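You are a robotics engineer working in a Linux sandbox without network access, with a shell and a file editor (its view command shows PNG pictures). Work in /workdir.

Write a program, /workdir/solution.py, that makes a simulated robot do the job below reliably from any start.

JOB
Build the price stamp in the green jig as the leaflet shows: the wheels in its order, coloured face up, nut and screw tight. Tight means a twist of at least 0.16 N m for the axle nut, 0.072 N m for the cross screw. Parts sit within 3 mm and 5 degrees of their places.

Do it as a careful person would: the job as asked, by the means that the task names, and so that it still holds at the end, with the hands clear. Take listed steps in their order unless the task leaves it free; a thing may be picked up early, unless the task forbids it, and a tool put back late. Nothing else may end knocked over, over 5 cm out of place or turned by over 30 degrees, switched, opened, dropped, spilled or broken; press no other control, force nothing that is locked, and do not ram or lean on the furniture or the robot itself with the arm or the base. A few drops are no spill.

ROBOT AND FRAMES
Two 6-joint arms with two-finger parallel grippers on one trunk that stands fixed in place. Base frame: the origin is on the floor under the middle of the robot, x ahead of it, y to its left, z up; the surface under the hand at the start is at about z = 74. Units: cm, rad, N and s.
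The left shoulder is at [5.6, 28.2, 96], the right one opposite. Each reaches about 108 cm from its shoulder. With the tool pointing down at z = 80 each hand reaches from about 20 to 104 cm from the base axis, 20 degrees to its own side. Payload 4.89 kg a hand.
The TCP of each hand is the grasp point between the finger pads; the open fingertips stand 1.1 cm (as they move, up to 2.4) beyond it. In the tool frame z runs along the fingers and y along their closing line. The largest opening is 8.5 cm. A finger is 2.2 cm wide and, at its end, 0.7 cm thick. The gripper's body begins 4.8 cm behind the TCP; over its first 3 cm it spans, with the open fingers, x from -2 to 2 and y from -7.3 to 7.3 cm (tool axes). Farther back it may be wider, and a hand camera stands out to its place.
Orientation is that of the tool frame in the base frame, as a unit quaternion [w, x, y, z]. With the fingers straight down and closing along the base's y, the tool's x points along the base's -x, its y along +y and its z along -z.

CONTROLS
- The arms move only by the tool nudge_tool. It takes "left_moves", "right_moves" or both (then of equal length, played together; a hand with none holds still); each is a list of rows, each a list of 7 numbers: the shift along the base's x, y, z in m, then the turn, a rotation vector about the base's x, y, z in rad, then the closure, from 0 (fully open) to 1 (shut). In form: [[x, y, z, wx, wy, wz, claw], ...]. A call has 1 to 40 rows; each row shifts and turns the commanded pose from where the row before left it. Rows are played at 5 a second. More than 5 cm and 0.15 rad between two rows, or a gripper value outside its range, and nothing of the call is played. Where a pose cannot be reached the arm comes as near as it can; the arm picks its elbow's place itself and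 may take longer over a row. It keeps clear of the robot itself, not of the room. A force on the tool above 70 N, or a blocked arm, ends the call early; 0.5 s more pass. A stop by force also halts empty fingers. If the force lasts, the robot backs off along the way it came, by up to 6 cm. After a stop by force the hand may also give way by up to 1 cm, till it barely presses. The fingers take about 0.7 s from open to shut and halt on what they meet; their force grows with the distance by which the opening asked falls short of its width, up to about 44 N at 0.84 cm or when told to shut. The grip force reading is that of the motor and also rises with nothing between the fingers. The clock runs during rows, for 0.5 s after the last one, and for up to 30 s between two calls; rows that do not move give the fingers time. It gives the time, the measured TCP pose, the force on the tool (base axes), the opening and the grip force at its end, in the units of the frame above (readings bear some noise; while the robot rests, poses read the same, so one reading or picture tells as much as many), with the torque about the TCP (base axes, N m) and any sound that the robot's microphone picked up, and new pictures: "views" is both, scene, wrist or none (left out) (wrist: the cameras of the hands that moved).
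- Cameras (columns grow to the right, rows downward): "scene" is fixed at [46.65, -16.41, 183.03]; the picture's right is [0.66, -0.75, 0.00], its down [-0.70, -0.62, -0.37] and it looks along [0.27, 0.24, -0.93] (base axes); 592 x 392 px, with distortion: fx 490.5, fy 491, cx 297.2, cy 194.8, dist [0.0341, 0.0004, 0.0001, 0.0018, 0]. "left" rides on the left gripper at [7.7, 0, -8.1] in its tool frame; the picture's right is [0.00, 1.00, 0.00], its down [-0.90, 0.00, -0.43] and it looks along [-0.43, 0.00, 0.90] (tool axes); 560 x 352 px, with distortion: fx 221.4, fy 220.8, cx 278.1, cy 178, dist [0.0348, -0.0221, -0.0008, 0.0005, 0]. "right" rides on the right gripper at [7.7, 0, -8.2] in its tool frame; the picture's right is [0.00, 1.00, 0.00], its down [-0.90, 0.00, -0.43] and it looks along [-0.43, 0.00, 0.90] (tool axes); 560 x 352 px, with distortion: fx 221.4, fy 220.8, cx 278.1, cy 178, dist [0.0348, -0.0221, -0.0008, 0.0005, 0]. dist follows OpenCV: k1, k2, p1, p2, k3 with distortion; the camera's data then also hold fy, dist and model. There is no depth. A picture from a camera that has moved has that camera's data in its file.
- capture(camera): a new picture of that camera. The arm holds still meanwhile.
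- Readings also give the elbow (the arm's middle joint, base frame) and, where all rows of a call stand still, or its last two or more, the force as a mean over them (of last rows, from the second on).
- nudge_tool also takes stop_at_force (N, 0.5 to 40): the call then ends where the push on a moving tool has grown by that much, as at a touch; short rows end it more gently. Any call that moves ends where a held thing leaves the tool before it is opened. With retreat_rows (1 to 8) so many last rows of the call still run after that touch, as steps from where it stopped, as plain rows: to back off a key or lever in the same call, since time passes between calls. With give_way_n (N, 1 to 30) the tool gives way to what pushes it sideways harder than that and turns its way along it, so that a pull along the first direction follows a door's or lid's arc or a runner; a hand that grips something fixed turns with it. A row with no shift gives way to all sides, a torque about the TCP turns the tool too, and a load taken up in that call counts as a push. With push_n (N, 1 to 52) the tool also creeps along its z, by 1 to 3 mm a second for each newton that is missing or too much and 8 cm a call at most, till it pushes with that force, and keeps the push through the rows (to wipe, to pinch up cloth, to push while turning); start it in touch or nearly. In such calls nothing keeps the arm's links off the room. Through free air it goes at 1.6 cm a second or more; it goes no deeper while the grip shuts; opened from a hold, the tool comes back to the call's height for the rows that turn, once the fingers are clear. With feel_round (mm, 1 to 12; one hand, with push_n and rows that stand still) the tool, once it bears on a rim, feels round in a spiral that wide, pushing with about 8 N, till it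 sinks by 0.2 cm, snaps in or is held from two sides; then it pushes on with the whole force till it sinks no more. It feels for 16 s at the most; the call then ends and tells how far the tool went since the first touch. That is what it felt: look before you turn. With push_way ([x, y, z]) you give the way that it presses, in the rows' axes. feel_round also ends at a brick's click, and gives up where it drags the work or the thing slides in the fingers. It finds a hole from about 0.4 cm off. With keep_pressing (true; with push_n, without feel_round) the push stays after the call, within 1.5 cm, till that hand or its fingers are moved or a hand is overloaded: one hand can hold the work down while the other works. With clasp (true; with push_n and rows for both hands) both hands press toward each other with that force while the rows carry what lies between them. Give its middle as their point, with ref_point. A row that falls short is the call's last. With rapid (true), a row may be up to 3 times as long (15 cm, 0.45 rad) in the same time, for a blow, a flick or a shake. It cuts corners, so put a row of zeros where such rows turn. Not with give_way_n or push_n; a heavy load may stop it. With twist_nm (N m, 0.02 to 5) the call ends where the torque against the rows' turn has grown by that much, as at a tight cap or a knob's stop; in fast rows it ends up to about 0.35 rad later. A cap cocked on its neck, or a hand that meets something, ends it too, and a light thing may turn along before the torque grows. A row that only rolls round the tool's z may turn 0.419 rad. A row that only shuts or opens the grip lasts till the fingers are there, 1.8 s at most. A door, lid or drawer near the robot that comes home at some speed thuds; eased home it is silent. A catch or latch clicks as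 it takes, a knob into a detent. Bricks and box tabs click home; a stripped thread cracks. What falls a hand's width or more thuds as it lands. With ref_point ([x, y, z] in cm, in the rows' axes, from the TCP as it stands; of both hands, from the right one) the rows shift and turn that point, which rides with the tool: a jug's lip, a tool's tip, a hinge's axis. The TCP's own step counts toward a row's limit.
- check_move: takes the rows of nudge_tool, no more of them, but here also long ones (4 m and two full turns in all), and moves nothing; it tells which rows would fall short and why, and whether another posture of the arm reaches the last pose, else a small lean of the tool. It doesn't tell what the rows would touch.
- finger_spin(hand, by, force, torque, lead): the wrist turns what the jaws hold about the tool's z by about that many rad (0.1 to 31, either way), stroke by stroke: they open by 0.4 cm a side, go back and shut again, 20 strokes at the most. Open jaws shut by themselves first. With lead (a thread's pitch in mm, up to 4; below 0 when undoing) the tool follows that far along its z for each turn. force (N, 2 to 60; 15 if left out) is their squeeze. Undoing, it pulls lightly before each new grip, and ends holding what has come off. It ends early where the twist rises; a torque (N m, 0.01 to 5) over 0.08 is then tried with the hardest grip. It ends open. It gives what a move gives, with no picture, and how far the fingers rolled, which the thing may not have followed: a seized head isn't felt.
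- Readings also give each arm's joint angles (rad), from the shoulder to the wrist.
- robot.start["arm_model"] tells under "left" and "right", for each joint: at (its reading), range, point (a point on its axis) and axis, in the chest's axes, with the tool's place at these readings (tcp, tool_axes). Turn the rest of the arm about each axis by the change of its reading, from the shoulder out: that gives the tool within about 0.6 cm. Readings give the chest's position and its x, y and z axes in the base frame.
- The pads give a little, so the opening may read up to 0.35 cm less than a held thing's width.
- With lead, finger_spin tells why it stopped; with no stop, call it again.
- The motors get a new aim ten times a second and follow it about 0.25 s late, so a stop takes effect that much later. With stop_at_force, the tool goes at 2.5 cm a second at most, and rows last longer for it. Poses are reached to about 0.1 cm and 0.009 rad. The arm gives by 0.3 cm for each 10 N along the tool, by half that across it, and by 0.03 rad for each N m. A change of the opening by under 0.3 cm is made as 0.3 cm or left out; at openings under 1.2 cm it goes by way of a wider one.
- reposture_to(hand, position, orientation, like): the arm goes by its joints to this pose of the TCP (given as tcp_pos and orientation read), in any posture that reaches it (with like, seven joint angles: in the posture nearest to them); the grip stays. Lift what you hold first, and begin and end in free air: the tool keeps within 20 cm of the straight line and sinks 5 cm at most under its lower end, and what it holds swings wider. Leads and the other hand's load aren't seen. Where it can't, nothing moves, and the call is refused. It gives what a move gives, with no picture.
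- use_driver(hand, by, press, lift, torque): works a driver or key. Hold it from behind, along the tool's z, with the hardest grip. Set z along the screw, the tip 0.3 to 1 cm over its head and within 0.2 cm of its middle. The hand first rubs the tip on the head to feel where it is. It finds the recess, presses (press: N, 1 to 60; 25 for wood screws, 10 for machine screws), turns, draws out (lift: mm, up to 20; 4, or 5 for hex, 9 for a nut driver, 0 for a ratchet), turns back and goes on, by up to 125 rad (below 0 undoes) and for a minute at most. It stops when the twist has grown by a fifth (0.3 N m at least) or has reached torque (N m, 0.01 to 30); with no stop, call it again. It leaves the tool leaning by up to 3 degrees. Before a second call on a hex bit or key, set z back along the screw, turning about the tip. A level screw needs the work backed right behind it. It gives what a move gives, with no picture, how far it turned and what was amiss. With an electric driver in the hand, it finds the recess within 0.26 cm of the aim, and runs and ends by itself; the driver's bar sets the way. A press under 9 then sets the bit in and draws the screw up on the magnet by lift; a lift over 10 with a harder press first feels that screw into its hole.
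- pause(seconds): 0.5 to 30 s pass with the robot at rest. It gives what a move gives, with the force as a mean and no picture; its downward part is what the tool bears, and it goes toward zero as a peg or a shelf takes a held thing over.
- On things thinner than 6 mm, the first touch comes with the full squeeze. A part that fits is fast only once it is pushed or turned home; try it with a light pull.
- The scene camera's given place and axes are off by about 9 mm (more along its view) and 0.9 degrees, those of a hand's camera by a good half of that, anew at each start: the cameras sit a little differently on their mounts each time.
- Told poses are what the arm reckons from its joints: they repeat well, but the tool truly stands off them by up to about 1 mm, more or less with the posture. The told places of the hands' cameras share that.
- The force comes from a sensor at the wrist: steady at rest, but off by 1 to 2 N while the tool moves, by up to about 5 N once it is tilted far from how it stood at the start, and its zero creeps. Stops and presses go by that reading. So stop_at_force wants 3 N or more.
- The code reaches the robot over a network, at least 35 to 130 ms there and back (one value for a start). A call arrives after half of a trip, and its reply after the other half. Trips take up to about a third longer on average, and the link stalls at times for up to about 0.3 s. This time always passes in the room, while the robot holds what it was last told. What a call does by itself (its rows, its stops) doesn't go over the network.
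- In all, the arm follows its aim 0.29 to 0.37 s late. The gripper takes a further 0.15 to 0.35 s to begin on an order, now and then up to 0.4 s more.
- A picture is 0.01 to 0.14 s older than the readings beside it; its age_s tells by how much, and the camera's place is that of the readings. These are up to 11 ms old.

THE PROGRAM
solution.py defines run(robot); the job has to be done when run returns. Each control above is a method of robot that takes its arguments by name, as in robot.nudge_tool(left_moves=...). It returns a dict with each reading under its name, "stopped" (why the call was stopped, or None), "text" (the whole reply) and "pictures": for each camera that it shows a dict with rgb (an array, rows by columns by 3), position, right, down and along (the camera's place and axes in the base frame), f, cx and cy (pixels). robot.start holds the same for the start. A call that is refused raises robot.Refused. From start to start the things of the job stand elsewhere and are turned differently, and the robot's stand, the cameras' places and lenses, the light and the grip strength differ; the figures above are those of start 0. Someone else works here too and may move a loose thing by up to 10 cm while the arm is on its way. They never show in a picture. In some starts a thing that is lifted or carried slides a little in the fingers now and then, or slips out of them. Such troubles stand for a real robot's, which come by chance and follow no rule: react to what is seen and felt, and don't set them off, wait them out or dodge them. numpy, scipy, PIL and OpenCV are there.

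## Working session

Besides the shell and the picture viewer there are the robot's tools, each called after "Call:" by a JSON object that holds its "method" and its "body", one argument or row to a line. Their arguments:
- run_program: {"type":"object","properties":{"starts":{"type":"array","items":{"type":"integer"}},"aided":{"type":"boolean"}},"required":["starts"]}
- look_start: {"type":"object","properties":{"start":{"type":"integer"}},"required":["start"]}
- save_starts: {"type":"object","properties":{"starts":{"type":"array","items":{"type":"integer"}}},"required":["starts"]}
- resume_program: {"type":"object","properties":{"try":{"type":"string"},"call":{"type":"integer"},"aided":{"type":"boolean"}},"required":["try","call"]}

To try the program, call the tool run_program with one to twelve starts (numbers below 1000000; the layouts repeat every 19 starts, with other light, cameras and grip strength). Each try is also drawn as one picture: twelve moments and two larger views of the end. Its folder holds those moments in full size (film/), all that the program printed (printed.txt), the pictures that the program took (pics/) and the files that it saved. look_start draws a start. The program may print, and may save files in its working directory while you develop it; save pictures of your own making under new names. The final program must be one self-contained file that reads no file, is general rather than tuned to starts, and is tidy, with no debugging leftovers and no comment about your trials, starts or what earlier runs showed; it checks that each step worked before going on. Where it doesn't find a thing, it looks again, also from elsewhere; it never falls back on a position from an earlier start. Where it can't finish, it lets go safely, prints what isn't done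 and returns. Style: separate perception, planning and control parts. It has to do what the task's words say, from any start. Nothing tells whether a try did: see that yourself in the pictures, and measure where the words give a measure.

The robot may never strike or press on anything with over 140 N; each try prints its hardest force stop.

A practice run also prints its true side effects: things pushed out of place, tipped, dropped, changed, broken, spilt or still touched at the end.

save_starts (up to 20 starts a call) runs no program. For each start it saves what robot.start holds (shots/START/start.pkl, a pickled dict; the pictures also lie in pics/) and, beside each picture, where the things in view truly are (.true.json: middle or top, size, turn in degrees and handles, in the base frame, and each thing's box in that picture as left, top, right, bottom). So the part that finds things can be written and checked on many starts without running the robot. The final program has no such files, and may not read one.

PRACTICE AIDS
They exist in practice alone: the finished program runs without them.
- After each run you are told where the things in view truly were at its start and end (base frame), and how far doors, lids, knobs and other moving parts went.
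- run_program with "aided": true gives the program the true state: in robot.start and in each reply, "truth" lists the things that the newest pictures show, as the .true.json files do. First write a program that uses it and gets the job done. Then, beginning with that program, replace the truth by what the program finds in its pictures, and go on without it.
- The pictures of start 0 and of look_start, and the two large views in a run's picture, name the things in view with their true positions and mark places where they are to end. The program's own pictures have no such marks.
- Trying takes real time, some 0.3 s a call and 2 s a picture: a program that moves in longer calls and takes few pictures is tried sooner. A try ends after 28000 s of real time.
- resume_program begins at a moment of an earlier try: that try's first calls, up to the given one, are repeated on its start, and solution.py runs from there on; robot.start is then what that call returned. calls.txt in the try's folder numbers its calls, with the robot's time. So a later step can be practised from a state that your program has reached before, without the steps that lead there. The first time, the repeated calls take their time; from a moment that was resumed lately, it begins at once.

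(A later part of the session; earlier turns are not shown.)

```bash
cd /workdir; cat dev/p0_geometry.py dev/p1_camera.py dev/p2_solids.py dev/p6_kinematics.py
```

```text
import contextlib
import functools
import itertools
import math
from dataclasses import dataclass

import cv2
import numpy as np
from scipy import ndimage
from scipy.spatial import cKDTree
from scipy.spatial.distance import cdist
from scipy.spatial.transform import Rotation

# ======================================================================================
# Geometry (cm, rad; poses are 4x4 matrices)
# ======================================================================================

EX, EY, EZ = np.eye(3)
DOWN = np.diag([-1.0, 1.0, -1.0])
rad = math.radians


def rot(vector):
    return cv2.Rodrigues(np.asarray(vector, float))[0]


def rotvec(matrix):
    return Rotation.from_matrix(matrix).as_rotvec()


def pose(position=(0, 0, 0), rotation=np.eye(3)):
    out = np.eye(4)
    out[:3, :3], out[:3, 3] = rotation, position
    return out


def inverse(frame):
    return pose(-frame[:3, :3].T @ frame[:3, 3], frame[:3, :3].T)


def apply(frame, points):
    return np.asarray(points, float) @ frame[:3, :3].T + frame[:3, 3]


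def shifted(frame, shift):
    """The frame moved along the base's axes."""
    return pose(frame[:3, 3] + shift, frame[:3, :3])


def stepped(frame, step):
    """The frame moved and turned in its own axes by [x, y, z, wx, wy, wz]."""
    return frame @ pose(step[:3], rot(step[3:]))


def level_pose(position, yaw=0.0):
    return pose(position, rot(EZ * yaw))


def yaw_of(frame):
    return math.atan2(frame[1, 0], frame[0, 0])


def lean_of(frame):
    return math.acos(min(1.0, frame[2, 2]))


def wrap(angle):
    return (angle + math.pi) % (2 * math.pi) - math.pi


def norm(vector):
    return float(np.linalg.norm(vector))


def unit(vectors):
    return vectors / np.maximum(np.linalg.norm(vectors, axis=-1, keepdims=True), 1e-9)


def tool_axes(heading=0.0, tilt=0.0):
    """Fingers down, the camera behind them; tilt swings the fingertips toward the heading."""
    return rot(EZ * heading) @ rot(EY * -tilt) @ DOWN


# ======================================================================================
# Perception: cameras
# ======================================================================================

class Mount:
    """Where a hand's camera sits on its tool, as told and as calibrated, and its white balance."""

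    def __init__(self, tool, picture):
        axes = tool[:3, :3].T @ camera_axes(picture)
        self.told = pose(tool[:3, :3].T @ (picture["position"] - tool[:3, 3]), axes)
        self.true = self.told.copy()
        rgb = np.asarray(picture["rgb"], np.float32)[:len(picture["rgb"]) // 2] + 1
        self.balance = 1 / np.median(rgb / rgb.mean(2, keepdims=True), axis=(0, 1))


def camera_axes(picture):
    u, _, vt = np.linalg.svd(np.column_stack([picture[k] for k in ("right", "down", "along")]))
    return u @ vt


class View:
    """A picture with its lens and the pose of the tool that carried the camera."""

    def __init__(self, picture, mount, tcp, opening):
        self.rgb = np.asarray(picture["rgb"], np.float32) * mount.balance
        self.mount, self.opening = mount, opening
        self.tool = pose(tcp, camera_axes(picture) @ mount.told[:3, :3].T)
        self.focal = np.array([picture["f"], picture.get("fy", picture["f"])], float)
        self.centre = np.array([picture["cx"], picture["cy"]], float)
        self.dist = np.array(picture.get("dist", np.zeros(5)), float)
        self.size = np.array(self.rgb.shape[1::-1])
        self.brightness = float(np.median(self.rgb[:self.size[1] * 2 // 3:4, ::4]))
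        self.cache = {}

    @property
    def camera(self):
        return self.tool @ self.mount.true

    @property
    def eye(self):
        return self.camera[:3, 3]

    def project(self, points):
        """Pixels of base-frame points; far outside the picture for those out of sight."""
        local = apply(inverse(self.camera), points)
        depth = np.maximum(local[..., 2], 1e-3)
        x, y = local[..., 0] / depth, local[..., 1] / depth
        r2 = x * x + y * y
        k1, k2, p1, p2, k3 = self.dist
        gain = 1 + r2 * (k1 + r2 * (k2 + r2 * k3))
        bent = np.stack([x * gain + 2 * p1 * x * y + p2 * (r2 + 2 * x * x),
                         y * gain + p1 * (r2 + 2 * y * y) + 2 * p2 * x * y], -1)
        limit = 1.3 * np.sum((self.size / 2 / self.focal) ** 2)
        return np.where((r2 < limit)[..., None], bent * self.focal + self.centre, -1000.0)

    def rays(self, pixels):
        pixels = np.asarray(pixels, float)
        lens = np.array([[self.focal[0], 0, self.centre[0]], [0, self.focal[1], self.centre[1]], [0, 0, 1]])
        flat = cv2.undistortPointsIter(pixels.reshape(-1, 1, 2), lens, self.dist, None, None,
                                       (cv2.TERM_CRITERIA_COUNT, 20, 0)).reshape(pixels.shape)
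        return unit(np.concatenate([flat, np.ones_like(flat[..., :1])], -1) @ self.camera[:3, :3].T)

    def on_plane(self, pixels, height):
        rays = self.rays(pixels)
        return self.eye + rays * ((height - self.eye[2]) / np.minimum(rays[..., 2], -1e-3))[..., None]


def sample(image, pixels, method=cv2.INTER_LINEAR):
    """The image's values at an array of pixels."""
    flat = pixels.reshape(-1, 2).astype(np.float32)
    rows = np.concatenate([flat, np.zeros((-len(flat) % 512, 2), np.float32)]).reshape(-1, 512, 2)
    values = cv2.remap(image, rows, None, method, borderMode=cv2.BORDER_REPLICATE)
    return values.reshape(-1, *image.shape[2:])[:len(flat)].reshape(pixels.shape[:-1] + image.shape[2:])


# ======================================================================================
# Perception: solid models and their outlines
# ======================================================================================

def circle(radius, x=0.0, y=0.0, sides=24):
    angles = np.arange(sides) * 2 * math.pi / sides
    return np.column_stack([x + radius * np.cos(angles), y + radius * np.sin(angles)])


def rounded_square(power):
    return circle(1) / np.sum(abs(circle(1)) ** power, 1, keepdims=True) ** (1 / power)


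def rectangle(x0, x1, y0, y1):
    return np.array([[x0, y0], [x1, y0], [x1, y1], [x0, y1]], float)


def tongue(radius, length):
    """A half disc round the origin, drawn out along x to a square end."""
    angles = np.linspace(math.pi / 2, 3 * math.pi / 2, 13)
    arc = radius * np.column_stack([np.cos(angles), np.sin(angles)])
    return np.vstack([arc, [[length, -radius], [length, radius]]])


def at_height(outline, z):
    return np.column_stack([outline, np.full(len(outline), z)])


class Lines:
    """Straight pieces, each between two faces, cut into evenly spread sample points."""

    def __init__(self, starts, ends, normals_a, normals_b, crease, spacing):
        counts = np.maximum(1, np.round(np.linalg.norm(ends - starts, axis=1) / spacing)).astype(int)
        index = np.repeat(np.arange(len(starts)), counts)
        share = np.concatenate([(np.arange(n) + 0.5) / n for n in counts])[:, None]
        self.points = starts[index] * (1 - share) + ends[index] * share
        self.tangents = unit(ends - starts)[index]
        self.normals_a, self.normals_b, self.crease = normals_a[index], normals_b[index], crease[index]

    def drawn(self, eye):
        """Which samples lie on a silhouette or on a sharp edge that faces the eye."""
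        sight = eye - self.points
        a, b = (np.sum(sight * normals, 1) > 0 for normals in (self.normals_a, self.normals_b))
        return (a != b) | (a & b & self.crease)


class Solid:
    """A convex body between two counter-clockwise rings of corners, the upper one last."""

    def __init__(self, lower, upper, rims=(True, True), spacing=0.2, beneath=None):
        self.corners = np.vstack([lower, upper])
        count = len(lower)
        next_lower, next_upper = np.roll(lower, -1, 0), np.roll(upper, -1, 0)
        sides = unit(np.cross(next_lower - lower, upper - lower))
        up = unit(np.cross(lower - lower.mean(0), next_lower - lower.mean(0)).sum(0))
        self.normals = np.vstack([sides, -up, up])
        self.offsets = np.sum(self.normals * np.vstack([lower, lower[0], upper[0]]), 1)
        before = np.roll(sides, 1, 0)
        pieces = [(lower, upper, before, sides, np.sum(before * sides, 1) < 0.7)]
        for shown, ring, after, cap in zip(rims, (lower, upper), (next_lower, next_upper), (-up, up)):
            if shown:
                pieces.append((ring, after, sides, np.tile(cap, (count, 1)), np.ones(count, bool)))
        if beneath:
            pieces.append((lower, next_lower, sides, beneath.normals[:count], np.zeros(count, bool)))
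        self.lines = Lines(*(np.concatenate(column) for column in zip(*pieces)), spacing)

    def depth(self, points):
        """How far points lie inside (negative outside)."""
        return (self.offsets - points @ self.normals.T).min(-1)

    def hides(self, eye, points, margin=-0.02):
        """Whether the sight line to each point passes through the body grown by the margin."""
        room = self.offsets + margin - self.normals @ eye
        rate = (points - eye) @ self.normals.T
        with np.errstate(divide="ignore", invalid="ignore"):
            cut = room / rate
        enter = np.where(rate < 0, cut, 0).max(1)
        leave = np.where(rate > 0, cut, 1).min(1)
        return enter < np.minimum(leave, 1)


def prism(outline, z0, z1, **options):
    return Solid(at_height(outline, z0), at_height(outline, z1), **options)


def turned(profile, frame=np.eye(4), section=circle(1), spacing=0.2, rims=(0, -1)):
    """A lathed body round the frame's z, from its (height, radius) pairs; the rings listed in rims show as lines."""
    rings = [apply(frame, at_height(section * radius, z)) for z, radius in profile]
    solids = [None]
    for i, (lower, upper) in enumerate(itertools.pairwise(rings)):
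        shown = (i in rims, i == len(rings) - 2 and -1 in rims)
        solids.append(Solid(lower, upper, shown, spacing, None if i in rims else solids[-1]))
    return solids[1:]


def marking(outline, z, spacing=0.2, frame=np.eye(4)):
    """A closed line on a face that looks along the frame's z: a hole's rim, or a print's border."""
    ring = apply(frame, at_height(outline, z))
    ups = np.tile(frame[:3, 2], (len(ring), 1))
    return Lines(ring, np.roll(ring, -1, 0), ups, ups, np.ones(len(ring), bool), spacing)


class Shape:
    """A thing's model: convex bodies, and lines on them."""

    def __init__(self, solids, markings=()):
        self.solids = list(solids)
        self.lines = [solid.lines for solid in self.solids] + list(markings)
        self.points = np.vstack([lines.points for lines in self.lines])
        self.tangents = np.vstack([lines.tangents for lines in self.lines])
        self.corners = np.vstack([solid.corners for solid in self.solids])

    def depth(self, points):
        return np.max([solid.depth(points) for solid in self.solids], 0)

    def hides(self, eye, points, margin=-0.02):
        return np.any([solid.hides(eye, points, margin) for solid in self.solids], 0)

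    def outline(self, eye):
        """The indices of the sample points that an eye in the shape's frame sees as edges."""
        index = np.flatnonzero(np.concatenate([lines.drawn(eye) for lines in self.lines]))
        return index[~self.hides(eye, self.points[index])]
# ======================================================================================
# Planning: kinematics
# ======================================================================================

ROLL_LIMIT = rad(170)


def split_axes(axes):
    """A tool's heading, and the rotation vector that then swings it away from straight down."""
    normal = np.cross(-EZ, axes[:, 2])
    swing = unit(normal) * math.atan2(norm(normal), -axes[2, 2])
    return yaw_of(rot(-swing) @ axes @ DOWN), swing


class Linkage:
    """An arm's lengths, taken from the robot's model, and its elbow-up inverse kinematics."""

    def __init__(self, model, chest):
        points = apply(chest, model["point"])
        axes = np.array(model["axis"]) @ chest[:3, :3].T
        across = axes[1]
        self.base = points[0]
        self.upper, self.fore = (norm(np.cross(points[b] - points[a], across)) for a, b in ((1, 3), (3, 4)))
        self.offset = (points[5] - self.base) @ across
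        self.wrist = abs((points[6] - points[5]) @ axes[5])
        self.hand = abs((apply(chest, model["tcp"]) - points[5]) @ axes[6])

    def bearing(self, tool):
        """The direction in which the arm points when the tool is there."""
        x, y, _ = tool[:3, 3] - self.hand * tool[:3, 2] - self.base
        return math.atan2(y, x) - math.asin(np.clip(self.offset / math.hypot(x, y), -1, 1))

    def roll(self, tool):
        return wrap(split_axes(tool[:3, :3])[0] - self.bearing(tool))

    def wrist_joints(self, tool):
        """The arm's plane, the wrist's centre and middle axis, and the knuckle at the forearm's end."""
        ahead, across = rot(EZ * self.bearing(tool))[:, :2].T
        centre = tool[:3, 3] - self.hand * tool[:3, 2]
        pivot = unit(np.cross(tool[:3, 2], across))
        return ahead, across, centre, pivot, centre - self.wrist * pivot - self.offset * across

    def spare(self, tool):
        """The reach that is left over; none where the wrist can't take the pose."""
        _, across, _, pivot, knuckle = self.wrist_joints(tool)
        span = norm(knuckle - self.base)
        if span < 18 or abs(tool[:3, 2] @ across) > 0.93 or -tool[:3, 0] @ pivot < math.cos(ROLL_LIMIT):
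            return 0.0
        return self.upper + self.fore - span

    def posture(self, tool):
        """The links as spheres (centres, radii); None out of reach."""
        if self.spare(tool) < 0.6:
            return None
        ahead, across, centre, pivot, knuckle = self.wrist_joints(tool)
        span = norm(knuckle - self.base)
        lift = math.atan2(knuckle[2] - self.base[2], (knuckle - self.base) @ ahead) + math.acos(
            (span ** 2 + self.upper ** 2 - self.fore ** 2) / (2 * span * self.upper))
        elbow = self.base + self.upper * (ahead * math.cos(lift) + EZ * math.sin(lift))
        side = unit(self.offset * across)
        links = [(elbow, elbow + 18 * side, 6.5), (elbow, knuckle, 5.0), (knuckle - 2 * side, knuckle + 13 * side, 4.5),
                 (centre - (self.wrist + 2) * pivot, centre, 4.5),
                 (centre - 2 * tool[:3, 2], tool[:3, 3] - 12 * tool[:3, 2], 4.5)]
        centres = np.vstack([np.linspace(start, end, 6) for start, end, _ in links])
        return centres, np.repeat([radius for _, _, radius in links], 6)

    def between(self, start, goal, stride=4.0, turn=0.12):
        """Poses on the straight way to the goal, with the wrist rolling within its range."""
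        ends = [split_axes(frame[:3, :3]) for frame in (start, goal)]
        first, last = (self.bearing(frame) + self.roll(frame) for frame in (start, goal))
        angle = abs(last - first) + norm(ends[1][1] - ends[0][1])
        count = max(1, math.ceil(norm(goal[:3, 3] - start[:3, 3]) / stride), math.ceil(angle / turn))
        return [pose(start[:3, 3] + share * (goal[:3, 3] - start[:3, 3]),
                     rot(ends[0][1] + share * (ends[1][1] - ends[0][1])) @ tool_axes(first + share * (last - first)))
                for share in np.arange(1, count + 1) / count]
```

```bash
cd /workdir; ls runs | tail -30; cat tmp/lg.sh; ls runs/036_start59/ck*; W=190 tmp/lg.sh 036_start59 | tail -90
```

```text
029_start47
029_start48
029_start49
029_start50
029_start51
030_start49
031_start40
031_start47
031_start52
031_start53
031_start54
031_start55
031_start56
031_start57
032_start49
033_start57
034_start47
035_start47
036_start58
036_start59
036_start60
036_start61
036_start62
036_start63
036_start64
036_start65
036_start66
036_start67
036_start68
036_start69
#!/bin/bash
# lg.sh RUN [from] [to]: condensed log
cat /workdir/runs/$1*/log.txt | grep -v -e "  at \[" -e "lower free" -e " again " | sed -e 's/^ *[0-9]* #//' -e 's/np.float64//g' -e 's/  */ /g' -e 's/ l0.0//' -e 's/| true [a-z ]*/T/' | cut -c1-${W:-150} | sed -n "${2:-1},${3:-9999}p"
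runs/036_start59/ck0110.pkl
runs/036_start59/ck0144.pkl
runs/036_start59/ck0176.pkl
runs/036_start59/ck0234.pkl
runs/036_start59/ck0263.pkl
runs/036_start59/ck0314.pkl
runs/036_start59/ck0342.pkl
runs/036_start59/ck0371.pkl
runs/036_start59/ck0396.pkl
runs/036_start59/ck0442.pkl
runs/036_start59/ck0473.pkl
runs/036_start59/ck0524.pkl
runs/036_start59/ck0581.pkl
runs/036_start59/ck0618.pkl
473 leads yellow wheel 12 [([82.0, 57.0], 0.58), ([61.0, 2.0], 0.37)] 10s
479 seen yellow wheel [81.75 56.74 74. ] y26.0 s0.58 [476, 479] T[81.8, 56.7, 74.4] y-13.0 l0
479 grasp left [81.55 56.56 76.65] h41 t27 w 3.95 STAGE leeway 0.40 9 1.0s
487 shut left 4.12 gf 36.3
488 lay at [52.62 7.72 76.67] h-45 t27 0.6s
491 lower touch [52.63 7.75 76.68] over last 0.01 op 4.12
499 seen yellow wheel [52.82 7.56 74. ] y-61.0 s0.75 [497, 499] T[52.8, 7.5, 74.4] y-99.0 l0
499 grasp left [52.82 7.56 76.4 ] h-16 t0 w 3.95 direct leeway 1.60 117 0.4s
510 shut left 4.07 gf 35.8
513 held 513 [0.05 0.04 0.01] [-0.23 0.38 0.68] s0.69
513 stamp [ 0.06 -0.02 0. ] s0.51
513 goal [69.84 13.47 82.98] h-90 t1 seat [69.87 13.53 80.56] y-135.3
516 lower touch [69.87 13.44 82.99] over last 0.01 op 4.07
524 check [69.87 13.42 80.41] y-137.1 l1.9 off [ 0.05 0.14 -0.15] s0.83 [522, 524] T[69.8, 13.4, 81.0] y-173.0 l0
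524 STEP cover plate 
524 leads cover plate 12 [([59.0, -17.0], 0.92), ([59.0, -17.0], 0.58), ([76.0, -53.0], 0.5), ([76.0, -53.0], 0.49)] 30s
531 seen cover plate [ 58.39 -14.68 75.3 ] y-78.6 s0.82 [529, 531] T[58.8, -16.8, 75.5] y-78.0 l0
531 grasp right [ 58.85 -16.94 77.68] h101 t0 w 3.0 direct leeway 0.49 784 0.2s
542 shut right 3.0 gf 36.4
545 held 545 [-0.12 -0. -0. ] [ 0.03 -0.07 0.15] s0.84
545 stamp [0.13 0.04 0. ] s0.90
545 stamp [-0.01 -0.16 -0. ] s0.43
545 goal [69.83 11.2 83.8 ] h87 t0 seat [69.94 13.59 81.57] y-93.1
550 lower touch [69.81 11.21 85.75] over last 1.84 op 3.0
556 lower touch [69.9 11.14 85.69] over last 1.78 op 3.0
562 lower touch [69.78 11.17 85.63] over last 1.72 op 3.0
568 lower touch [69.93 11.36 85.76] over last 1.85 op 3.0
574 lower touch [69.79 11.12 83.8 ] over last -0.11 op 3.0
581 check [69.73 13.52 81.72] y-92.4 l1.0 off [ 0.03 -0.07 0.14] s0.62 [579, 581] T[69.7, 11.2, 81.8] y-93.0 l2
581 STEP axle nut 
581 leads axle nut 12 [([61.0, 2.0], 0.75), ([69.0, -53.0], 0.14), ([62.0, -53.0], 0.12)] 15s
585 seen axle nut [60.9 1.84 74. ] y25.1 s0.80 [583, 585] T[60.9, 1.8, 74.7] y110.0 l0
585 grasp left [60.9 1.84 76.66] h-20 t0 w 2.78 direct leeway 0.52 2334 2.9s
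596 shut left 2.73 gf 36.1
599 held 599 [0.03 0.05 0. ] [ 0.15 -0.04 0.07] s0.82
599 stamp [-0.03 -0.03 0. ] s0.71
599 goal [69.82 13.48 85.51] h-0 t0 seat [69.78 13.52 82.8 ] y45.0
601 lower touch [69.83 13.49 85.46] over last -0.05 op 2.73
607 spin 16.005 7 [69.79, 13.53, 85.29] [1.0, -0.2, 0.4] [0.02, 0.16, -0.01] op 4.12
608 spin 16.005 7 [69.86, 13.56, 85.14] [1.4, -0.5, 0.2] [0.07, 0.21, -0.01] op 4.12
609 STOP finger_spin the twist at the wrist rose to the torque asked for
609 spin 5.428 5 [69.81, 13.44, 85.14] [1.0, 0.0, -0.2] [0.0, 0.16, 0.02] op 4.12
610 STOP finger_spin the twist at the wrist rose to the torque asked for
610 spin 0.017 2 [69.79, 13.43, 85.15] [1.2, -0.1, 0.1] [0.02, 0.18, 0.01] op 4.12
618 check [69.81 13.52 81.86] y43.3 l0.5 off [ 0. -0.02 -0.14] s0.80 [616, 618] T[69.8, 13.5, 82.7] y132.0 l0
618 STEP cross screw 
645 survey (93, (0, 0)) [620, 622, 624, 626, 628, 630, 635, 637, 639, 641, 643, 645]
645 leads cross screw 12 [([93.0, -17.0], np.float32(0.6)), ([62.0, -26.0], np.float32(0.14)), ([63.0, -26.0], np.float32(0.14)), ([62.0, -32.0], np.float32(0.13))] 16s
650 seen cross screw [ 93.16 -16.72 74. ] y169.0 s0.72 [648, 650] T[93.0, -16.5, 74.4] y-12.0 l79
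650 grasp right [ 93.13 -16.87 76.63] h79 t18 w 1.81 STAGE leeway 9.00 0 0.1s
660 lower touch [ 93.22 -16.87 76.62] over last -0.01 op 2.88
661 shut right 0.4 gf 31.8
662 PRINT cross screw: the fingers did not shut on the part as planned; trying again
669 seen cross screw [ 93.92 -16.69 74.5 ] y177.0 s0.61 [667, 669] T[93.9, -16.4, 74.3] y-64.0 l80
669 grasp right [ 93.91 -16.84 77.13] h87 t18 w 1.81 STAGE leeway 9.00 0 0.0s
680 shut right 0.4 gf 32.4
681 PRINT cross screw: the fingers did not shut on the part as planned; trying again
688 seen cross screw [ 94.48 -16.13 74.5 ] y176.0 s0.68 [686, 688] T[94.5, -15.8, 74.3] y73.0 l80
688 grasp right [ 94.46 -16.47 77.15] h86 t27 w 1.81 STAGE leeway 9.00 0 0.0s
699 shut right 0.4 gf 32.0
700 PRINT cross screw: the fingers did not shut on the part as planned; trying again
707 seen cross screw [ 95.24 -15.61 74. ] y172.0 s0.71 [705, 707] T[95.0, -15.4, 74.3] y93.0 l80
707 grasp right [ 95.19 -15.95 76.65] h82 t27 w 1.81 STAGE leeway 9.00 0 0.0s
717 lower touch [ 95.18 -15.96 76.61] over last -0.04 op 2.88
718 shut right 0.4 gf 31.7
719 PRINT cross screw: the fingers did not shut on the part as planned; trying again
726 seen cross screw [ 96.16 -15.31 74. ] y173.0 s0.76 [724, 726] T[96.0, -15.1, 74.3] y84.0 l80
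726 grasp right [ 96.12 -15.65 76.65] h83 t27 w 1.81 STAGE leeway 9.00 0 0.0s
736 lower touch [ 96.13 -15.67 76.63] over last -0.02 op 2.92
737 shut right 0.4 gf 32.0
738 PRINT cross screw: the fingers did not shut on the part as planned; trying again
745 seen cross screw [ 96.61 -15.09 74.5 ] y-179.0 s0.66 [742, 745] T[96.9, -14.8, 74.3] y88.0 l80
745 PRINT cross screw: the cross screw lies where no hand can take it; trying again
749 seen cross screw [ 96.87 -14.94 74. ] y176.0 s0.73 [747, 749] T[96.9, -14.8, 74.3] y88.0 l80
749 PRINT cross screw: the cross screw lies where no hand can take it; trying again
755 seen cross screw [ 96.95 -14.82 74. ] y177.0 s0.74 [752, 755] T[96.9, -14.8, 74.3] y88.0 l80
755 PRINT cross screw: the cross screw lies where no hand can take it; trying again
761 seen cross screw [ 96.99 -14.86 74. ] y176.0 s0.78 [758, 761] T[96.9, -14.8, 74.3] y88.0 l80
761 PRINT cross screw: the cross screw lies where no hand can take it; trying again
767 seen cross screw [ 96.95 -14.82 74. ] y176.0 s0.73 [764, 767] T[96.9, -14.8, 74.3] y88.0 l80
767 PRINT cross screw: the cross screw lies where no hand can take it; trying again
773 seen cross screw [ 96.91 -14.82 74. ] y173.0 s0.69 [770, 773] T[96.9, -14.8, 74.3] y88.0 l80
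773 PRINT cross screw: the cross screw lies where no hand can take it; trying again
779 seen cross screw [ 96.95 -14.85 74. ] y177.0 s0.72 [776, 779] T[96.9, -14.8, 74.3] y88.0 l80
779 PRINT cross screw: the cross screw lies where no hand can take it; trying again
785 seen cross screw [ 96.95 -14.85 74. ] y176.0 s0.73 [782, 785] T[96.9, -14.8, 74.3] y88.0 l80
785 PRINT cross screw: the cross screw lies where no hand can take it; trying again
791 seen cross screw [ 96.88 -14.84 74. ] y177.0 s0.74 [788, 791] T[96.9, -14.8, 74.3] y88.0 l80
791 PRINT cross screw: the cross screw lies where no hand can take it; trying again
791 PRINT Stopped: the cross screw could not be fitted. Not done: cross screw, screwdriver, squaring the handle.
```

```bash
cd /workdir; cat tmp/v.py; cat dev/util.py | head -60; cat tmp/t57.py; python3 tmp/v.py 036_start59 648 650 659 669; ls runs/036_start59 | head -20; ls runs/036_start59/film
```

```text
# v.py RUN n n n ... : grid of the saved views -> tmp/a.png
exec(open('/workdir/dev/util.py').read())
d=glob.glob('/workdir/runs/%s*'%sys.argv[1])[0]
ims=[np.ascontiguousarray(ld(d+'/w%04d.pkl'%int(n)).rgb[::-1,::-1]) for n in sys.argv[2:]]
grid(ims,min(len(ims),2 if len(ims)<5 else 3),'/workdir/tmp/a.png')
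import pickle,glob,sys,os,json
_src=''.join(open(f).read() for f in sorted(glob.glob('/workdir/dev/p[0-9]*_*.py')))
open('/workdir/tmp/_all.py','w').write(_src)
exec(compile(_src,'/workdir/tmp/_all.py','exec'))
np.set_printoptions(precision=3,suppress=True,linewidth=170)
def qpose(r,h):
    q=r[h+'_orientation']; return pose(r[h+'_tcp_pos'],Rotation.from_quat([q[1],q[2],q[3],q[0]]).as_matrix())
def mounts(start):
    s=pickle.load(open(f'/workdir/shots/{start}/start.pkl','rb'))
    return {h:Mount(qpose(s,h),s['pictures'][h]) for h in ('left','right')}
def load(f,m,h=None):
    d=pickle.load(open(f,'rb')); L=d['last']
    h=h or min(('left','right'),key=lambda h:norm(np.array(L[h+'_tcp_pos'])-d['position']))
    return View(d,m,L[h+'_tcp_pos'],L[h+'_opening'])
def grid(ims,cols,out):
    H=max(i.shape[0] for i in ims);W=max(i.shape[1] for i in ims)
    ims=[np.clip(i,0,255).astype(np.uint8) for i in ims]
    ims=[np.dstack([i]*3) if i.ndim==2 else i for i in ims]
    ims=[cv2.copyMakeBorder(i,0,H-i.shape[0],0,W-i.shape[1],0) for i in ims]
    while len(ims)%cols: ims.append(ims[0]*0)
    cv2.imwrite(out,np.vstack([np.hstack(ims[i:i+cols]) for i in range(0,len(ims),cols)])[:,:,::-1])
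def ortho(v,F,xr,yr,res,ticks=True):
    "plane z=0 of frame F; x to the right, y up"
    xs=np.arange(xr[0],xr[1],res); ys=np.arange(yr[1],yr[0],-res)
    X,Y=np.meshgrid(xs,ys)
    im=sample(v.rgb,v.project(apply(F,np.stack([X,Y,0*X],-1))),cv2.INTER_CUBIC)
    return im
def overlay(v,bodies,size=440,held=False,pad=10,gain=1.0,half=None):
    uvs=[]
    for b in bodies:
        F=v.tool@b.frame if held else b.frame
        p,_=seen_outline(v,b.shape,F); uvs.append(v.project(apply(F,p)))
    uv=np.vstack(uvs)
    if len(uv)==0: uv=v.project(apply(F,b.shape.corners))
    c=(uv.min(0)+uv.max(0))/2; h=half or (uv.max(0)-uv.min(0)).max()/2+pad; k=size/2/h
    im=cv2.warpAffine(v.rgb*gain,np.array([[k,0,size/2-k*c[0]],[0,k,size/2-k*c[1]]]),(size,size),flags=cv2.INTER_CUBIC)
    im=np.clip(im,0,255).astype(np.uint8)
    for p in (uv-c)*k+size/2: cv2.circle(im,tuple(np.round(p).astype(int).tolist()),1,(255,0,255),-1)
    return np.ascontiguousarray(im[::-1,::-1])
def show(F): return '%s yaw %.2f lean %.2f'%(F[:3,3],np.degrees(yaw_of(F)),np.degrees(lean_of(F)))
def ld(f):
    d=pickle.load(open(f,'rb')); v=View.__new__(View); m=Mount.__new__(Mount); m.true=d['true']; m.told=d['told']
    v.rgb=d['rgb'].astype(np.float32); v.mount=m; v.size=np.array(v.rgb.shape[1::-1]); v.cache={}
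    for k in ('tool','opening','focal','centre','dist'): setattr(v,k,d[k])
    v.brightness=float(np.median(v.rgb[:v.size[1]*2//3:4,::4])); v.load=d.get('load'); v.truth=d.get('truth')
    return v
def run_views(folder,tag='',ms=None):
    s=pickle.load(open(folder+'/start.pkl','rb'))
    ms=ms or {h:Mount(qpose(s,h),s['pictures'][h]) for h in ('left','right')}
    out=[]
    for f in sorted(glob.glob(folder+'/v[0-9]*_%s*.pkl'%tag)):
        d=pickle.load(open(f,'rb')); h=d['hand']; L=d['last']
        v=View(d,ms[h],L[h+'_tcp_pos'],L[h+'_opening']); v.hand=h; v.truth=d.get('truth') or []; v.tag=os.path.basename(f)[5:-4]; v.file=f; out.append(v)
    return out,ms,s
def folder_of(S): return glob.glob('/workdir/runs/01[45]_start%d'%S)[0]
def truth_of(S):
    seen={}
    for f in sorted(glob.glob(f'/workdir/shots/{S}/pics/*.true.json')):
        for t in json.load(open(f))['things']: seen[(t['name'],tuple(t['centre']))]=t
    return list(seen.values())
exec(open('/workdir/tmp/t50.py').read().split('out=')[0])
def load_b(run,n):
    b=_U(open(run+'/ck%04d.pkl'%n,'rb')).load(); b.steps=assembly_steps(['red','blue','blue','yellow','yellow'])[-len(b.steps):]; return b
def go(b,st,p,y,cl=np.zeros((0,3)),z=74):
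    part=Body(st.kind.shape,level_pose((*p,z),rad(y))@st.kind.at_rest)
    try:
        g=plan_grasp(b.room,b.pilot.nearest_first(part.middle),st,b.plate,part,cl)
        h,s=split_axes(g.tool[:3,:3]); rig=Rig(g.arm,g.pinch.opening)
        return '%s w%.1f%s h%.0f t%.0f %s c%.2f l%.2f'%(g.arm.hand[0],g.pinch.width,'a' if g.pinch.point[1] else '',np.degrees(h),np.degrees(norm(s)),'D' if g.direct else 'S',b.room.clearance(rig,g.tool),rig.leeway(g.tool,np.vstack([cl,b.room.points()])))
    except Setback as e: return '--'
for run in sys.argv[1:]:
    txt=open(run+'/log.txt').read()
    m=re.search(r'#(\d+) STEP cross screw',txt)
    if not m: continue
    b=load_b(run,int(m.group(1))); rest=txt[m.end():]
    sv=[ld(run+'/w%04d.pkl'%int(n)) for n in re.search(r'survey .*?\[(.*?)\]',rest).group(1).split(',')]
    m=re.search(r'seen cross screw \[(.*?)\] y(\S+) l\S+ s(\S+) \[(\d+), (\d+)\] \| true cross',rest)
    p=np.array(m.group(1).split(),float); y=float(m.group(2)); vs=[ld(run+'/w%04d.pkl'%int(n)) for n in m.groups()[3:]]
    part=Body(LYING_SCREW_SHAPE,level_pose(p,rad(y)))
    cl=clutter_points(vs,sv,part.middle,[*b.room.easels,part])
    print(os.path.basename(run),p,y,[go(b,b.steps[0],p[:2],y+d,cl,p[2]) for d in (0,7,-7)],flush=True)
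calls.txt
ck0110.pkl
ck0144.pkl
ck0176.pkl
ck0234.pkl
ck0263.pkl
ck0314.pkl
ck0342.pkl
ck0371.pkl
ck0396.pkl
ck0442.pkl
ck0473.pkl
ck0524.pkl
ck0581.pkl
ck0618.pkl
film
film.png
log.txt
pics
printed.txt
00_0s.png
01_40s.png
02_110s.png
03_191s.png
04_267s.png
05_380s.png
06_613s.png
07_844s.png
08_1039s.png
09_1247s.png
10_1602s.png
11_1814s.png
```

View /workdir/tmp/a.png

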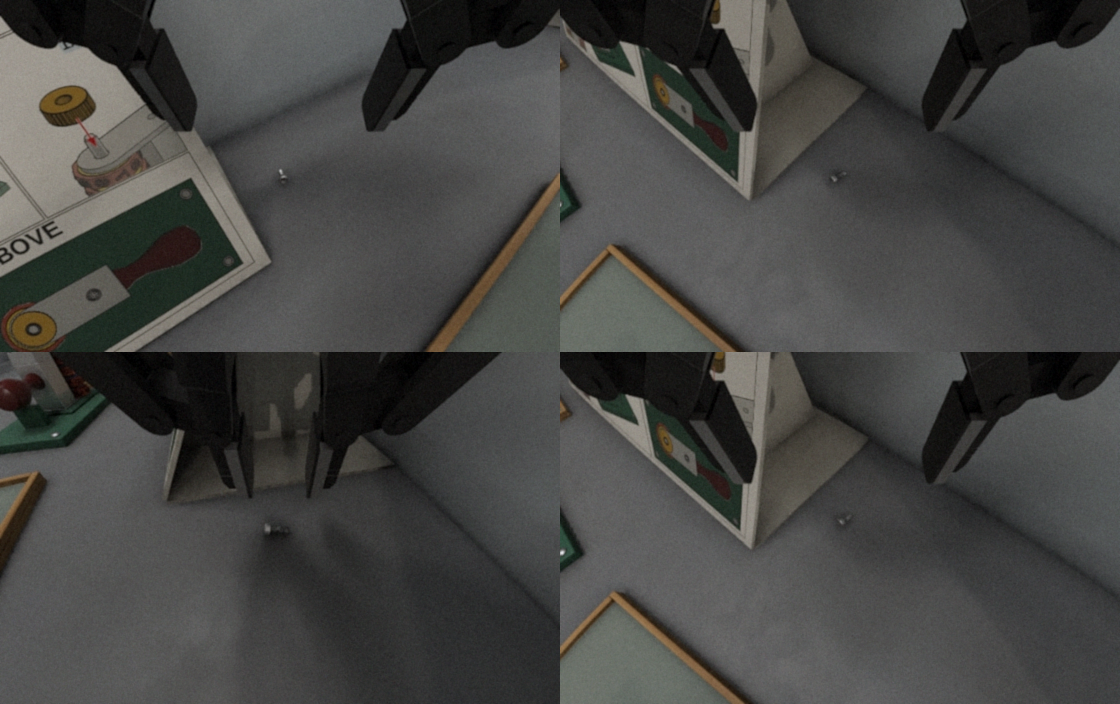

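```bash
cd /workdir; for d in runs/02[6-9]_start* runs/03[16]_start*; do if [ -f $d/log.txt ]; then n=$(grep -c PRINT $d/log.txt); if grep -q -i -e slipped -e shifted $d/log.txt; then echo "== $d"; grep -i -e slipped -e shifted -e thud $d/log.txt | cut -c1-130; fi; fi; done
```

```text
== runs/026_start2
  1603 #711 PRINT cross screw: the part slipped out of the fingers; trying again
== runs/028_start39
   804 #439 PRINT spacer: it has shifted in the fingers; trying again
== runs/028_start42
   434 #217    TEXT heard: thud
   434 #217 PRINT blue wheel: the part slipped out of the fingers; trying again
   476 #241 PRINT blue wheel: it has shifted in the fingers; trying again
   852 #420 PRINT spacer: it has shifted in the fingers; trying again
== runs/028_start43
   399 #202    TEXT heard: thud
   399 #202 PRINT spacer: the part slipped out of the fingers; trying again
   451 #228 PRINT spacer: the part slipped out of the fingers; trying again
   618 #315    TEXT heard: thud
   618 #315 PRINT spacer: the part slipped out of the fingers; trying again
== runs/029_start41
  1037 #523 PRINT cover plate: it slipped out of the fingers; trying again
  1442 #644    TEXT heard: thud
  1442 #644 PRINT cross screw: it slipped out of the fingers; trying again
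== runs/029_start46
  1336 #600 PRINT cross screw: it slipped out of the fingers; trying again
  1390 #622 PRINT cross screw: it slipped out of the fingers; trying again
== runs/029_start47
   261 #129 PRINT handle block: it has shifted in the fingers; trying again
== runs/029_start48
   519 #262 PRINT spacer: it has shifted in the fingers; trying again
== runs/029_start49
  1488 #677 PRINT cross screw: it slipped out of the fingers; trying again
== runs/029_start50
  1567 #700 PRINT cross screw: it slipped out of the fingers; trying again
== runs/029_start51
   506 #242 PRINT spacer: it has shifted in the fingers; trying again
  1806 #733    TEXT heard: thud
  1806 #733 PRINT screwdriver: it slipped out of the fingers; trying again
== runs/031_start47
   190 #91    TEXT heard: thud
   190 #91 PRINT axle plate: it slipped out of the fingers; trying again
== runs/031_start54
  1380 #656 PRINT cross screw: it slipped out of the fingers; trying again
== runs/031_start56
  1334 #592 PRINT cross screw: it slipped out of the fingers; trying again
== runs/036_start58
   820 #393    TEXT heard: thud
   820 #393 PRINT blue wheel: it slipped out of the fingers; trying again
   864 #417    TEXT heard: thud
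   864 #417 PRINT blue wheel: it slipped out of the fingers; trying again
   907 #441 PRINT blue wheel: it slipped out of the fingers; trying again
== runs/036_start60
  1047 #507    TEXT heard: thud
  1047 #507 PRINT yellow wheel: it slipped out of the fingers; trying again
== runs/036_start61
   330 #153 PRINT red wheel: it has shifted in the fingers; trying again
  1538 #654 PRINT cross screw: it slipped out of the fingers; trying again
  2187 #877 PRINT screwdriver: it slipped out of the fingers; trying again
== runs/036_start63
  1730 #756    TEXT heard: thud
  2094 #915    TEXT heard: thud
  2094 #915 PRINT screwdriver: it slipped out of the fingers; trying again
== runs/036_start64
  1486 #642    TEXT heard: thud
  1486 #642 PRINT cross screw: it slipped out of the fingers; trying again
== runs/036_start65
  1492 #666 PRINT cross screw: it slipped out of the fingers; trying again
  1549 #691 PRINT cross screw: it slipped out of the fingers; trying again
== runs/036_start67
  1433 #607 PRINT cross screw: it slipped out of the fingers; trying again
== runs/036_start68
  1620 #676 PRINT cross screw: it slipped out of the fingers; trying again
  1670 #698 PRINT cross screw: it slipped out of the fingers; trying again
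== runs/036_start69
   284 #125    TEXT heard: thud, thud
   284 #125 PRINT handle block: it slipped out of the fingers; trying again
```

```bash
cd /workdir; W=190 tmp/lg.sh 036_start69 | sed -n 5,60p; cat runs/036_start69/calls.txt | sed -n 120,140p | cut -c1-200
```

```text
74 seen axle plate [ 77.5 -11.37 74. ] y9.8 s0.93 [72, 74] T[79.8, -11.0, 78.2] y10.0 l0
74 leads handle block 12 [([71.0, -3.0], 0.84), ([105.0, 29.0], 0.12), ([69.0, -34.0], 0.09), ([69.0, -32.0], 0.04)] 23s
78 seen handle block [69.58 -6.8 74.44] y74.6 l17.3 s0.84 [76, 78] T[70.6, -3.1, 76.5] y75.0 l18
78 STEP axle plate 
82 seen axle plate [ 77.52 -11.39 74. ] y10.0 s0.90 [80, 82] T[79.8, -11.0, 78.2] y10.0 l0
82 grasp left [ 77.52 -11.39 82.22] h85 t0 w 0.8 direct leeway 2.15 1359 0.8s
93 shut left 0.8 gf 24.3
97 held 97 [ 0.01 0.06 -0. ] [ 0.01 -0.08 0.66] s0.78
97 stamp [ 0.02 -0.02 -0.02] s0.85
97 goal [79.81 8.45 83.23] h-14 t1 seat [79.82 8.53 74.95] y-90.1
103 nest 0.04 [-1.5 2.1 4.3]
111 check [79.81 8.54 75.02] y-90.2 l0.1 off [0.01 0.01 0.05] s0.83 [109, 111] T[79.8, 6.2, 79.2] y-90.0 l0
111 STEP handle block 
115 seen handle block [69.62 -6.77 74.46] y74.6 l17.5 s0.83 [113, 115] T[70.6, -3.1, 76.5] y75.0 l18
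115 grasp left [70.1 -5.03 80.16] h-105 t18 w 2.6 direct leeway 1.04 2396 0.3s
123 shut left 2.6 gf 24.1
125 STOP nudge_tool stopped in row 11 (left hand): the held thing left the tool; the commanded pose is now the measured one
125 TEXT heard: thud, thud
125 PRINT handle block: it slipped out of the fingers; trying again
132 leads handle block 2 [([67.0, -29.0], 0.39), ([53.0, 3.0], 0.37)] 3s
137 seen handle block [ 69.79 -23.36 74.47] y-84.9 l9.5 s0.00 [135, 137] T[70.3, -32.3, 76.1] y-85.0 l0
137 leads handle block 1 [] 0s
141 seen handle block [48.87 1.58 74.2 ] y38.3 l16.7 s0.42 [139, 141] T[52.4, 3.3, 75.4] y53.0 l90
141 leads handle block 1 [([53.0, 3.0], 0.44)] 1s
141 leads handle block 12 [([105.0, 29.0], 0.12), ([69.0, -34.0], 0.09), ([69.0, -32.0], 0.04), ([93.0, 47.0], 0.02)] 23s
166 survey (93, (0, 0)) [143, 145, 147, 149, 151, 153, 156, 158, 160, 162, 164, 166]
166 leads handle block 12 [([53.0, 4.0], 0.5), ([70.0, -25.0], 0.24), ([105.0, 29.0], 0.14), ([69.0, -34.0], 0.1)] 14s
170 seen handle block [49.63 0.63 74.76] y49.3 l17.4 s0.43 [168, 170] T[52.4, 3.3, 75.4] y53.0 l90
170 leads handle block 1 [([52.0, 3.0], 0.5)] 1s
174 seen handle block [50.51 0.09 74. ] y55.9 l14.1 s0.41 [172, 174] T[52.4, 3.3, 75.4] y53.0 l90
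199 survey (99, (-7, 6)) [176, 178, 180, 182, 184, 186, 189, 191, 193, 195, 197, 199]
199 leads handle block 12 [([52.0, 3.0], 0.48), ([69.0, -35.0], 0.26), ([105.0, 29.0], 0.14), ([69.0, -32.0], 0.14)] 15s
203 seen handle block [50.42 0.16 74.56] y55.4 l18.7 s0.47 [201, 203] T[52.4, 3.3, 75.4] y53.0 l90
203 leads handle block 1 [([52.0, 4.0], 0.44)] 1s
228 survey (91, (5, -6)) [205, 207, 209, 211, 213, 215, 218, 220, 222, 224, 226, 228]
228 leads handle block 12 [([53.0, 3.0], 0.33), ([70.0, -35.0], 0.29), ([70.0, -27.0], 0.12), ([104.0, 28.0], 0.07)] 10s
232 seen handle block [49.61 0.63 74.54] y49.7 l16.5 s0.45 [230, 232] T[52.4, 3.3, 75.4] y53.0 l90
232 leads handle block 1 [([66.0, -30.0], 0.52), ([52.0, 3.0], 0.36)] 1s
237 seen handle block [ 72.52 -26.1 75.05] y-171.0 l14.4 s0.00 [235, 237] T[70.3, -32.3, 76.1] y-85.0 l0
237 PRINT Stopped: no handle block was found. Not done: handle block, red wheel, spacer, blue wheel, spacer, blue wheel, spacer, yellow wheel, spacer, yellow wheel, cover plate, axle nut, cr
120 272.0 s nudge_tool
121 272.1 s capture
122 277.0 s nudge_tool
123 279.0 s nudge_tool
124 280.7 s nudge_tool
125 283.7 s nudge_tool
126 285.4 s nudge_tool
127 286.4 s nudge_tool
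128 288.8 s nudge_tool
129 290.2 s nudge_tool
130 290.3 s capture
131 293.5 s nudge_tool
132 293.6 s capture
133 299.8 s nudge_tool
134 302.2 s nudge_tool
135 302.3 s capture
136 305.5 s nudge_tool
137 305.6 s capture
138 310.6 s nudge_tool
139 310.7 s capture
140 313.9 s nudge_tool
```

```bash
cd /workdir; W=170 tmp/lg.sh 036_start58 | awk '$1>=372 && $1<=480'; echo; W=170 tmp/lg.sh 036_start60 | awk '$1>=490 && $1<=530'
```

```text
373 lower touch [59.63 7.57 76.61] over last 0.00 op 3.99
381 seen blue wheel [59.54 7.41 74. ] y-59.9 s0.99 [379, 381] T[59.6, 7.5, 74.4] y48.0 l0
381 grasp left [59.54 7.41 76.4 ] h-15 t0 w 3.95 direct leeway 6.25 0 0.8s
391 shut left 4.03 gf 33.1
393 STOP nudge_tool stopped in row 5 (left hand): the held thing left the tool; the commanded pose is now the measured one
393 TEXT heard: thud
393 PRINT blue wheel: it slipped out of the fingers; trying again
400 leads blue wheel 2 [([60.0, 7.0], 0.96)] 1s
404 seen blue wheel [59.6 7.39 74. ] y26.4 s0.92 [402, 404] T[59.6, 7.4, 74.4] y62.0 l0
404 grasp left [59.6 7.39 76.4 ] h-19 t0 w 3.95 direct leeway 6.07 0 0.6s
415 shut left 4.03 gf 33.2
417 STOP nudge_tool stopped in row 7 (left hand): the held thing left the tool; the commanded pose is now the measured one
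417 TEXT heard: thud
417 PRINT blue wheel: it slipped out of the fingers; trying again
424 leads blue wheel 2 [([62.0, 8.0], 0.97)] 1s
428 seen blue wheel [62.03 7.81 74. ] y1.6 s0.82 [426, 428] T[62.1, 7.8, 74.4] y37.0 l0
428 grasp left [62.03 7.81 76.4 ] h-13 t0 w 3.95 direct leeway 4.63 0 0.6s
439 shut left 4.12 gf 33.8
441 STOP nudge_tool stopped in row 5 (left hand): the held thing left the tool; the commanded pose is now the measured one
441 PRINT blue wheel: it slipped out of the fingers; trying again
448 leads blue wheel 2 [([62.0, 8.0], 0.95)] 1s
452 seen blue wheel [62.1 7.78 74. ] y13.4 s0.93 [450, 452] T[62.1, 7.8, 74.4] y13.0 l0
452 grasp left [62.1 7.78 76.4 ] h-17 t0 w 3.95 direct leeway 4.24 0 0.6s
463 shut left 3.99 gf 34.0
466 held 466 [0.02 0.01 0.01] [ 0.02 0.43 -0.42] s0.87
466 stamp [0.1 0.01 0. ] s0.89
466 goal [74.85 13.5 80.34] h-90 t0 seat [74.86 13.47 77.95] y-59.3
471 lower touch [74.9 13.53 84.01] over last 3.67 op 3.99
475 lower touch [74.96 13.54 83.99] over last 3.65 op 3.99
479 lower touch [74.87 13.54 80.38] over last 0.04 op 3.99

492 seen yellow wheel [58.68 0.8 74. ] y18.5 s0.00 [490, 492] T[54.0, 2.1, 74.4] y-158.0 l0
492 leads yellow wheel 1 [([54.0, 2.0], 0.96)] 1s
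496 seen yellow wheel [53.97 2.13 74. ] y-12.9 s0.97 [494, 496] T[54.0, 2.1, 74.4] y-158.0 l0
496 grasp left [53.97 2.13 76.4 ] h32 t0 w 3.95 direct leeway 1.50 1 1.1s
505 shut left 4.08 gf 21.7
507 STOP nudge_tool stopped in row 15 (left hand): the held thing left the tool; the commanded pose is now the measured one
507 TEXT heard: thud
507 PRINT yellow wheel: it slipped out of the fingers; trying again
514 leads yellow wheel 2 [([62.0, 4.0], 0.94)] 1s
518 seen yellow wheel [62.4 3.86 74. ] y6.4 s0.97 [516, 518] T[62.4, 3.8, 74.4] y151.0 l0
518 grasp left [62.4 3.86 76.4 ] h6 t0 w 3.95 direct leeway 1.01 5560 2.4s
529 shut left 3.92 gf 22.2
```

```bash
cd /workdir; W=170 tmp/lg.sh 036_start63 | awk '$1>=660' | grep -v -e "stamp \[" -e " spin " | cut -c1-150; python3 tmp/v.py 036_start69 139 141 168 170
```

```text
662 held 662 [0.05 0.04 0. ] [-0.27 0.04 -0.13] s0.82
662 goal [64.76 3.53 85.39] h-0 t1 seat [64.75 3.55 82.79] y74.9
667 lower touch [64.75 3.55 85.35] over last -0.04 op 2.8
672 STOP finger_spin the twist at the wrist rose to the torque asked for
673 STOP finger_spin the twist at the wrist rose to the torque asked for
681 check [64.75 3.49 81.86] y74.4 l0.4 off [-0.06 -0.03 -0.13] s0.72 [679, 681] T[64.8, 3.5, 82.7] y117.0 l0
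681 STEP cross screw 
706 survey (93, (0, 0)) [683, 685, 687, 689, 691, 693, 696, 698, 700, 702, 704, 706]
706 leads cross screw 12 [([66.0, -47.0], np.float32(0.68)), ([59.0, -34.0], np.float32(0.15)), ([58.0, -37.0], np.float32(0.1)), ([54.0, 14.0], np.fl
713 seen cross screw [ 66.41 -46.95 74. ] y45.0 s0.62 [710, 713] T[66.5, -47.1, 74.3] y167.0 l80
713 grasp right [ 65.78 -47.57 76.41] h-135 t0 w 0.4 direct leeway 1.31 710 0.1s
722 PRINT cross screw: it is no longer where it was seen; trying again
730 seen cross screw [ 66.37 -46.95 74. ] y38.0 s0.67 [727, 730] T[66.5, -47.1, 74.3] y167.0 l80
730 grasp right [ 65.67 -47.49 76.41] h-142 t0 w 0.4 direct leeway 1.58 713 0.0s
739 lower touch [ 65.68 -47.52 76.43] over last 0.02 op 1.5
740 shut right 0.38 gf 39.4
743 held 743 [0.23 0.02 0. ] [ 0. 0. -0.] s0.47
752 STOP nudge_tool stopped in row 1 (left hand): the held thing left the tool; the commanded pose is now the measured one
752 shut left 0.0 gf 32.4
754 PRINT cross screw: the fingers did not shut on the part as planned; trying again
754 lay at [50.9 -2.56 76.44] h0 t0 0.5s
756 STOP nudge_tool stopped in row 14 (right hand): the held thing left the tool; the commanded pose is now the measured one
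756 TEXT heard: thud
763 leads cross screw 2 [([48.0, -4.0], np.float32(0.76)), ([42.0, -11.0], np.float32(0.01))] 3s
769 seen cross screw [48.25 -3.88 74. ] y162.0 s0.58 [766, 769] T[48.2, -3.8, 74.3] y35.0 l80
769 grasp right [49.08 -4.15 76.41] h-18 t0 w 0.4 direct leeway 6.34 0 0.0s
778 lower touch [49.1 -4.13 76.44] over last 0.03 op 1.44
779 shut right 0.38 gf 39.4
782 held 782 [0.23 0.06 0. ] [ 0. -0. -0.] s0.44
790 STOP nudge_tool stopped in row 3 (left hand): the held thing left the tool; the commanded pose is now the measured one
790 shut left 0.0 gf 35.4
792 PRINT cross screw: the fingers did not shut on the part as planned; trying again
792 lay at [50.91 -2.61 76.45] h-0 t0 1.1s
796 lower touch [50.87 -2.48 76.47] over last 0.02 op 0.38
806 seen cross screw [50. -2.51 74. ] y-179.0 s0.51 [803, 806] T[49.9, -2.4, 74.3] y54.0 l80
806 grasp right [50.88 -2.5 76.41] h1 t0 w 0.4 direct leeway 6.14 0 0.1s
815 PRINT cross screw: it is no longer where it was seen; trying again
823 seen cross screw [49.96 -2.51 74. ] y-176.0 s0.55 [820, 823] T[49.9, -2.4, 74.3] y54.0 l80
823 grasp right [50.84 -2.45 76.41] h4 t0 w 0.4 direct leeway 6.46 0 0.1s
831 lower touch [50.82 -2.47 76.45] over last 0.04 op 1.47
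832 shut right 0.38 gf 39.7
835 held 835 [ 0.19 0.05 -0. ] [ 0. 0. -0.] s0.46
843 shut left 0.88 gf 43.9
851 held 851 [ 0.29 -0.02 0. ] [ 0. -0. 0.] s0.55
851 goal [65.01 -0.8 84.91] h1 t0 seat [64.81 -0.83 81.13] y91.6
856 lower touch [64.93 -0.83 85.53] over last 0.62 op 0.88
860 lower touch [65.04 -0.82 85.55] over last 0.64 op 0.88
866 lower touch [64.83 -0.81 85.54] over last 0.63 op 0.88
872 lower touch [65. -0.76 85.54] over last 0.63 op 0.88
875 lower touch [64.9 -0.88 85.01] over last 0.10 op 0.88
881 STOP finger_spin the twist at the wrist rose to the torque asked for
883 STEP screwdriver 
883 leads screwdriver 12 [([58.0, -33.0], 0.61), ([65.0, 6.0], 0.28), ([57.0, -29.0], 0.15), ([65.0, -2.0], 0.0)] 24s
890 seen screwdriver [ 58.21 -33.13 74.5 ] y86.4 l0.8 s0.69 [888, 890] T[58.3, -33.2, 76.1] y-92.0 l0
890 grasp right [ 58.19 -33.44 77.3 ] h-94 t1 w 2.95 direct leeway 1.12 339 0.0s
899 shut right 2.9 gf 43.9
902 held 902 [0.1 0.03 0.01] [ 0.44 0.52 -0.4 ] s0.61
911 shut left 3.11 gf 43.9
915 STOP nudge_tool stopped in row 6 (left hand): the held thing left the tool; the commanded pose is now the measured one
915 TEXT heard: thud
915 PRINT screwdriver: it slipped out of the fingers; trying again
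923 leads screwdriver 2 [([44.0, -7.0], 0.73), ([43.0, -7.0], 0.17), ([59.0, 2.0], 0.0)] 5s
927 seen screwdriver [43.67 -7.28 74. ] y-39.9 l0.5 s0.71 [925, 927] T[43.6, -7.4, 75.0] y141.0 l154
927 grasp right [43.42 -7.07 76.8 ] h140 t1 w 2.95 direct leeway 9.00 0 0.0s
938 shut right 2.9 gf 43.5
942 held 942 [0.05 0.29 0.03] [-11.23 0.3 1.59] s0.69
951 shut left 3.11 gf 43.5
958 held 958 [0.15 0.1 0. ] [-0.39 -0.12 0.68] s0.80
958 goal [64.95 -0.93 91.44] h1 t1 seat [64.76 -0.9 82.91] y79.3
961 driver [64.73, -0.66, 91.53] [-0.2, 0.1, -1.5] [0.02, -0.02, 0.0] op 3.11 turned: 13.858
964 held 964 [ 0.03 -0.04 0.01] [0.22 0.18 1.29] s0.74
964 goal [64.95 -0.89 91.45] h0 t0 seat [64.76 -0.87 82.91] y76.8
969 driver [64.76, -0.74, 91.42] [0.4, 0.4, -1.3] [-0.04, 0.06, -0.02] op 3.11 turned: 12.811
972 held 972 [-0. 0. 0.] [-0.01 -0.02 0.4 ] s0.77
972 goal [64.93 -0.9 91.45] h-0 t0 seat [64.74 -0.88 82.91] y76.0
974 STOP use_driver the twist has grown
974 driver [64.8, -0.77, 90.37] [-0.9, -0.2, -0.4] [0.03, 0.08, 0.0] op 3.11 turned: 5.952 / stopped: the twist has grown
977 held 977 [-0.07 -0.08 -0.01] [ 0.27 1.14 -1.96] s0.77
986 shut right 2.8 gf 44.0
991 held 991 [0.43 0.01 0.1 ] [ 1.99 -1.24 -1.2 ] s0.72
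995 lower touch [ 58.12 -33.8 77.52] over last 0.06 op 2.8
1003 check [64.83 -0.73 75.16] y-90.1 l0.9 off [-0.06 -0.02 -0.19] s0.73 [1001, 1003] T[64.7, -3.9, 78.5] y-90.0 l0
1003 cover [64.82 3.56 81.65] y-91.2 l2.5 s0.55 T[64.8, 1.2, 81.8] y-92.0 l0
1003 PRINT The stamp is built.
```

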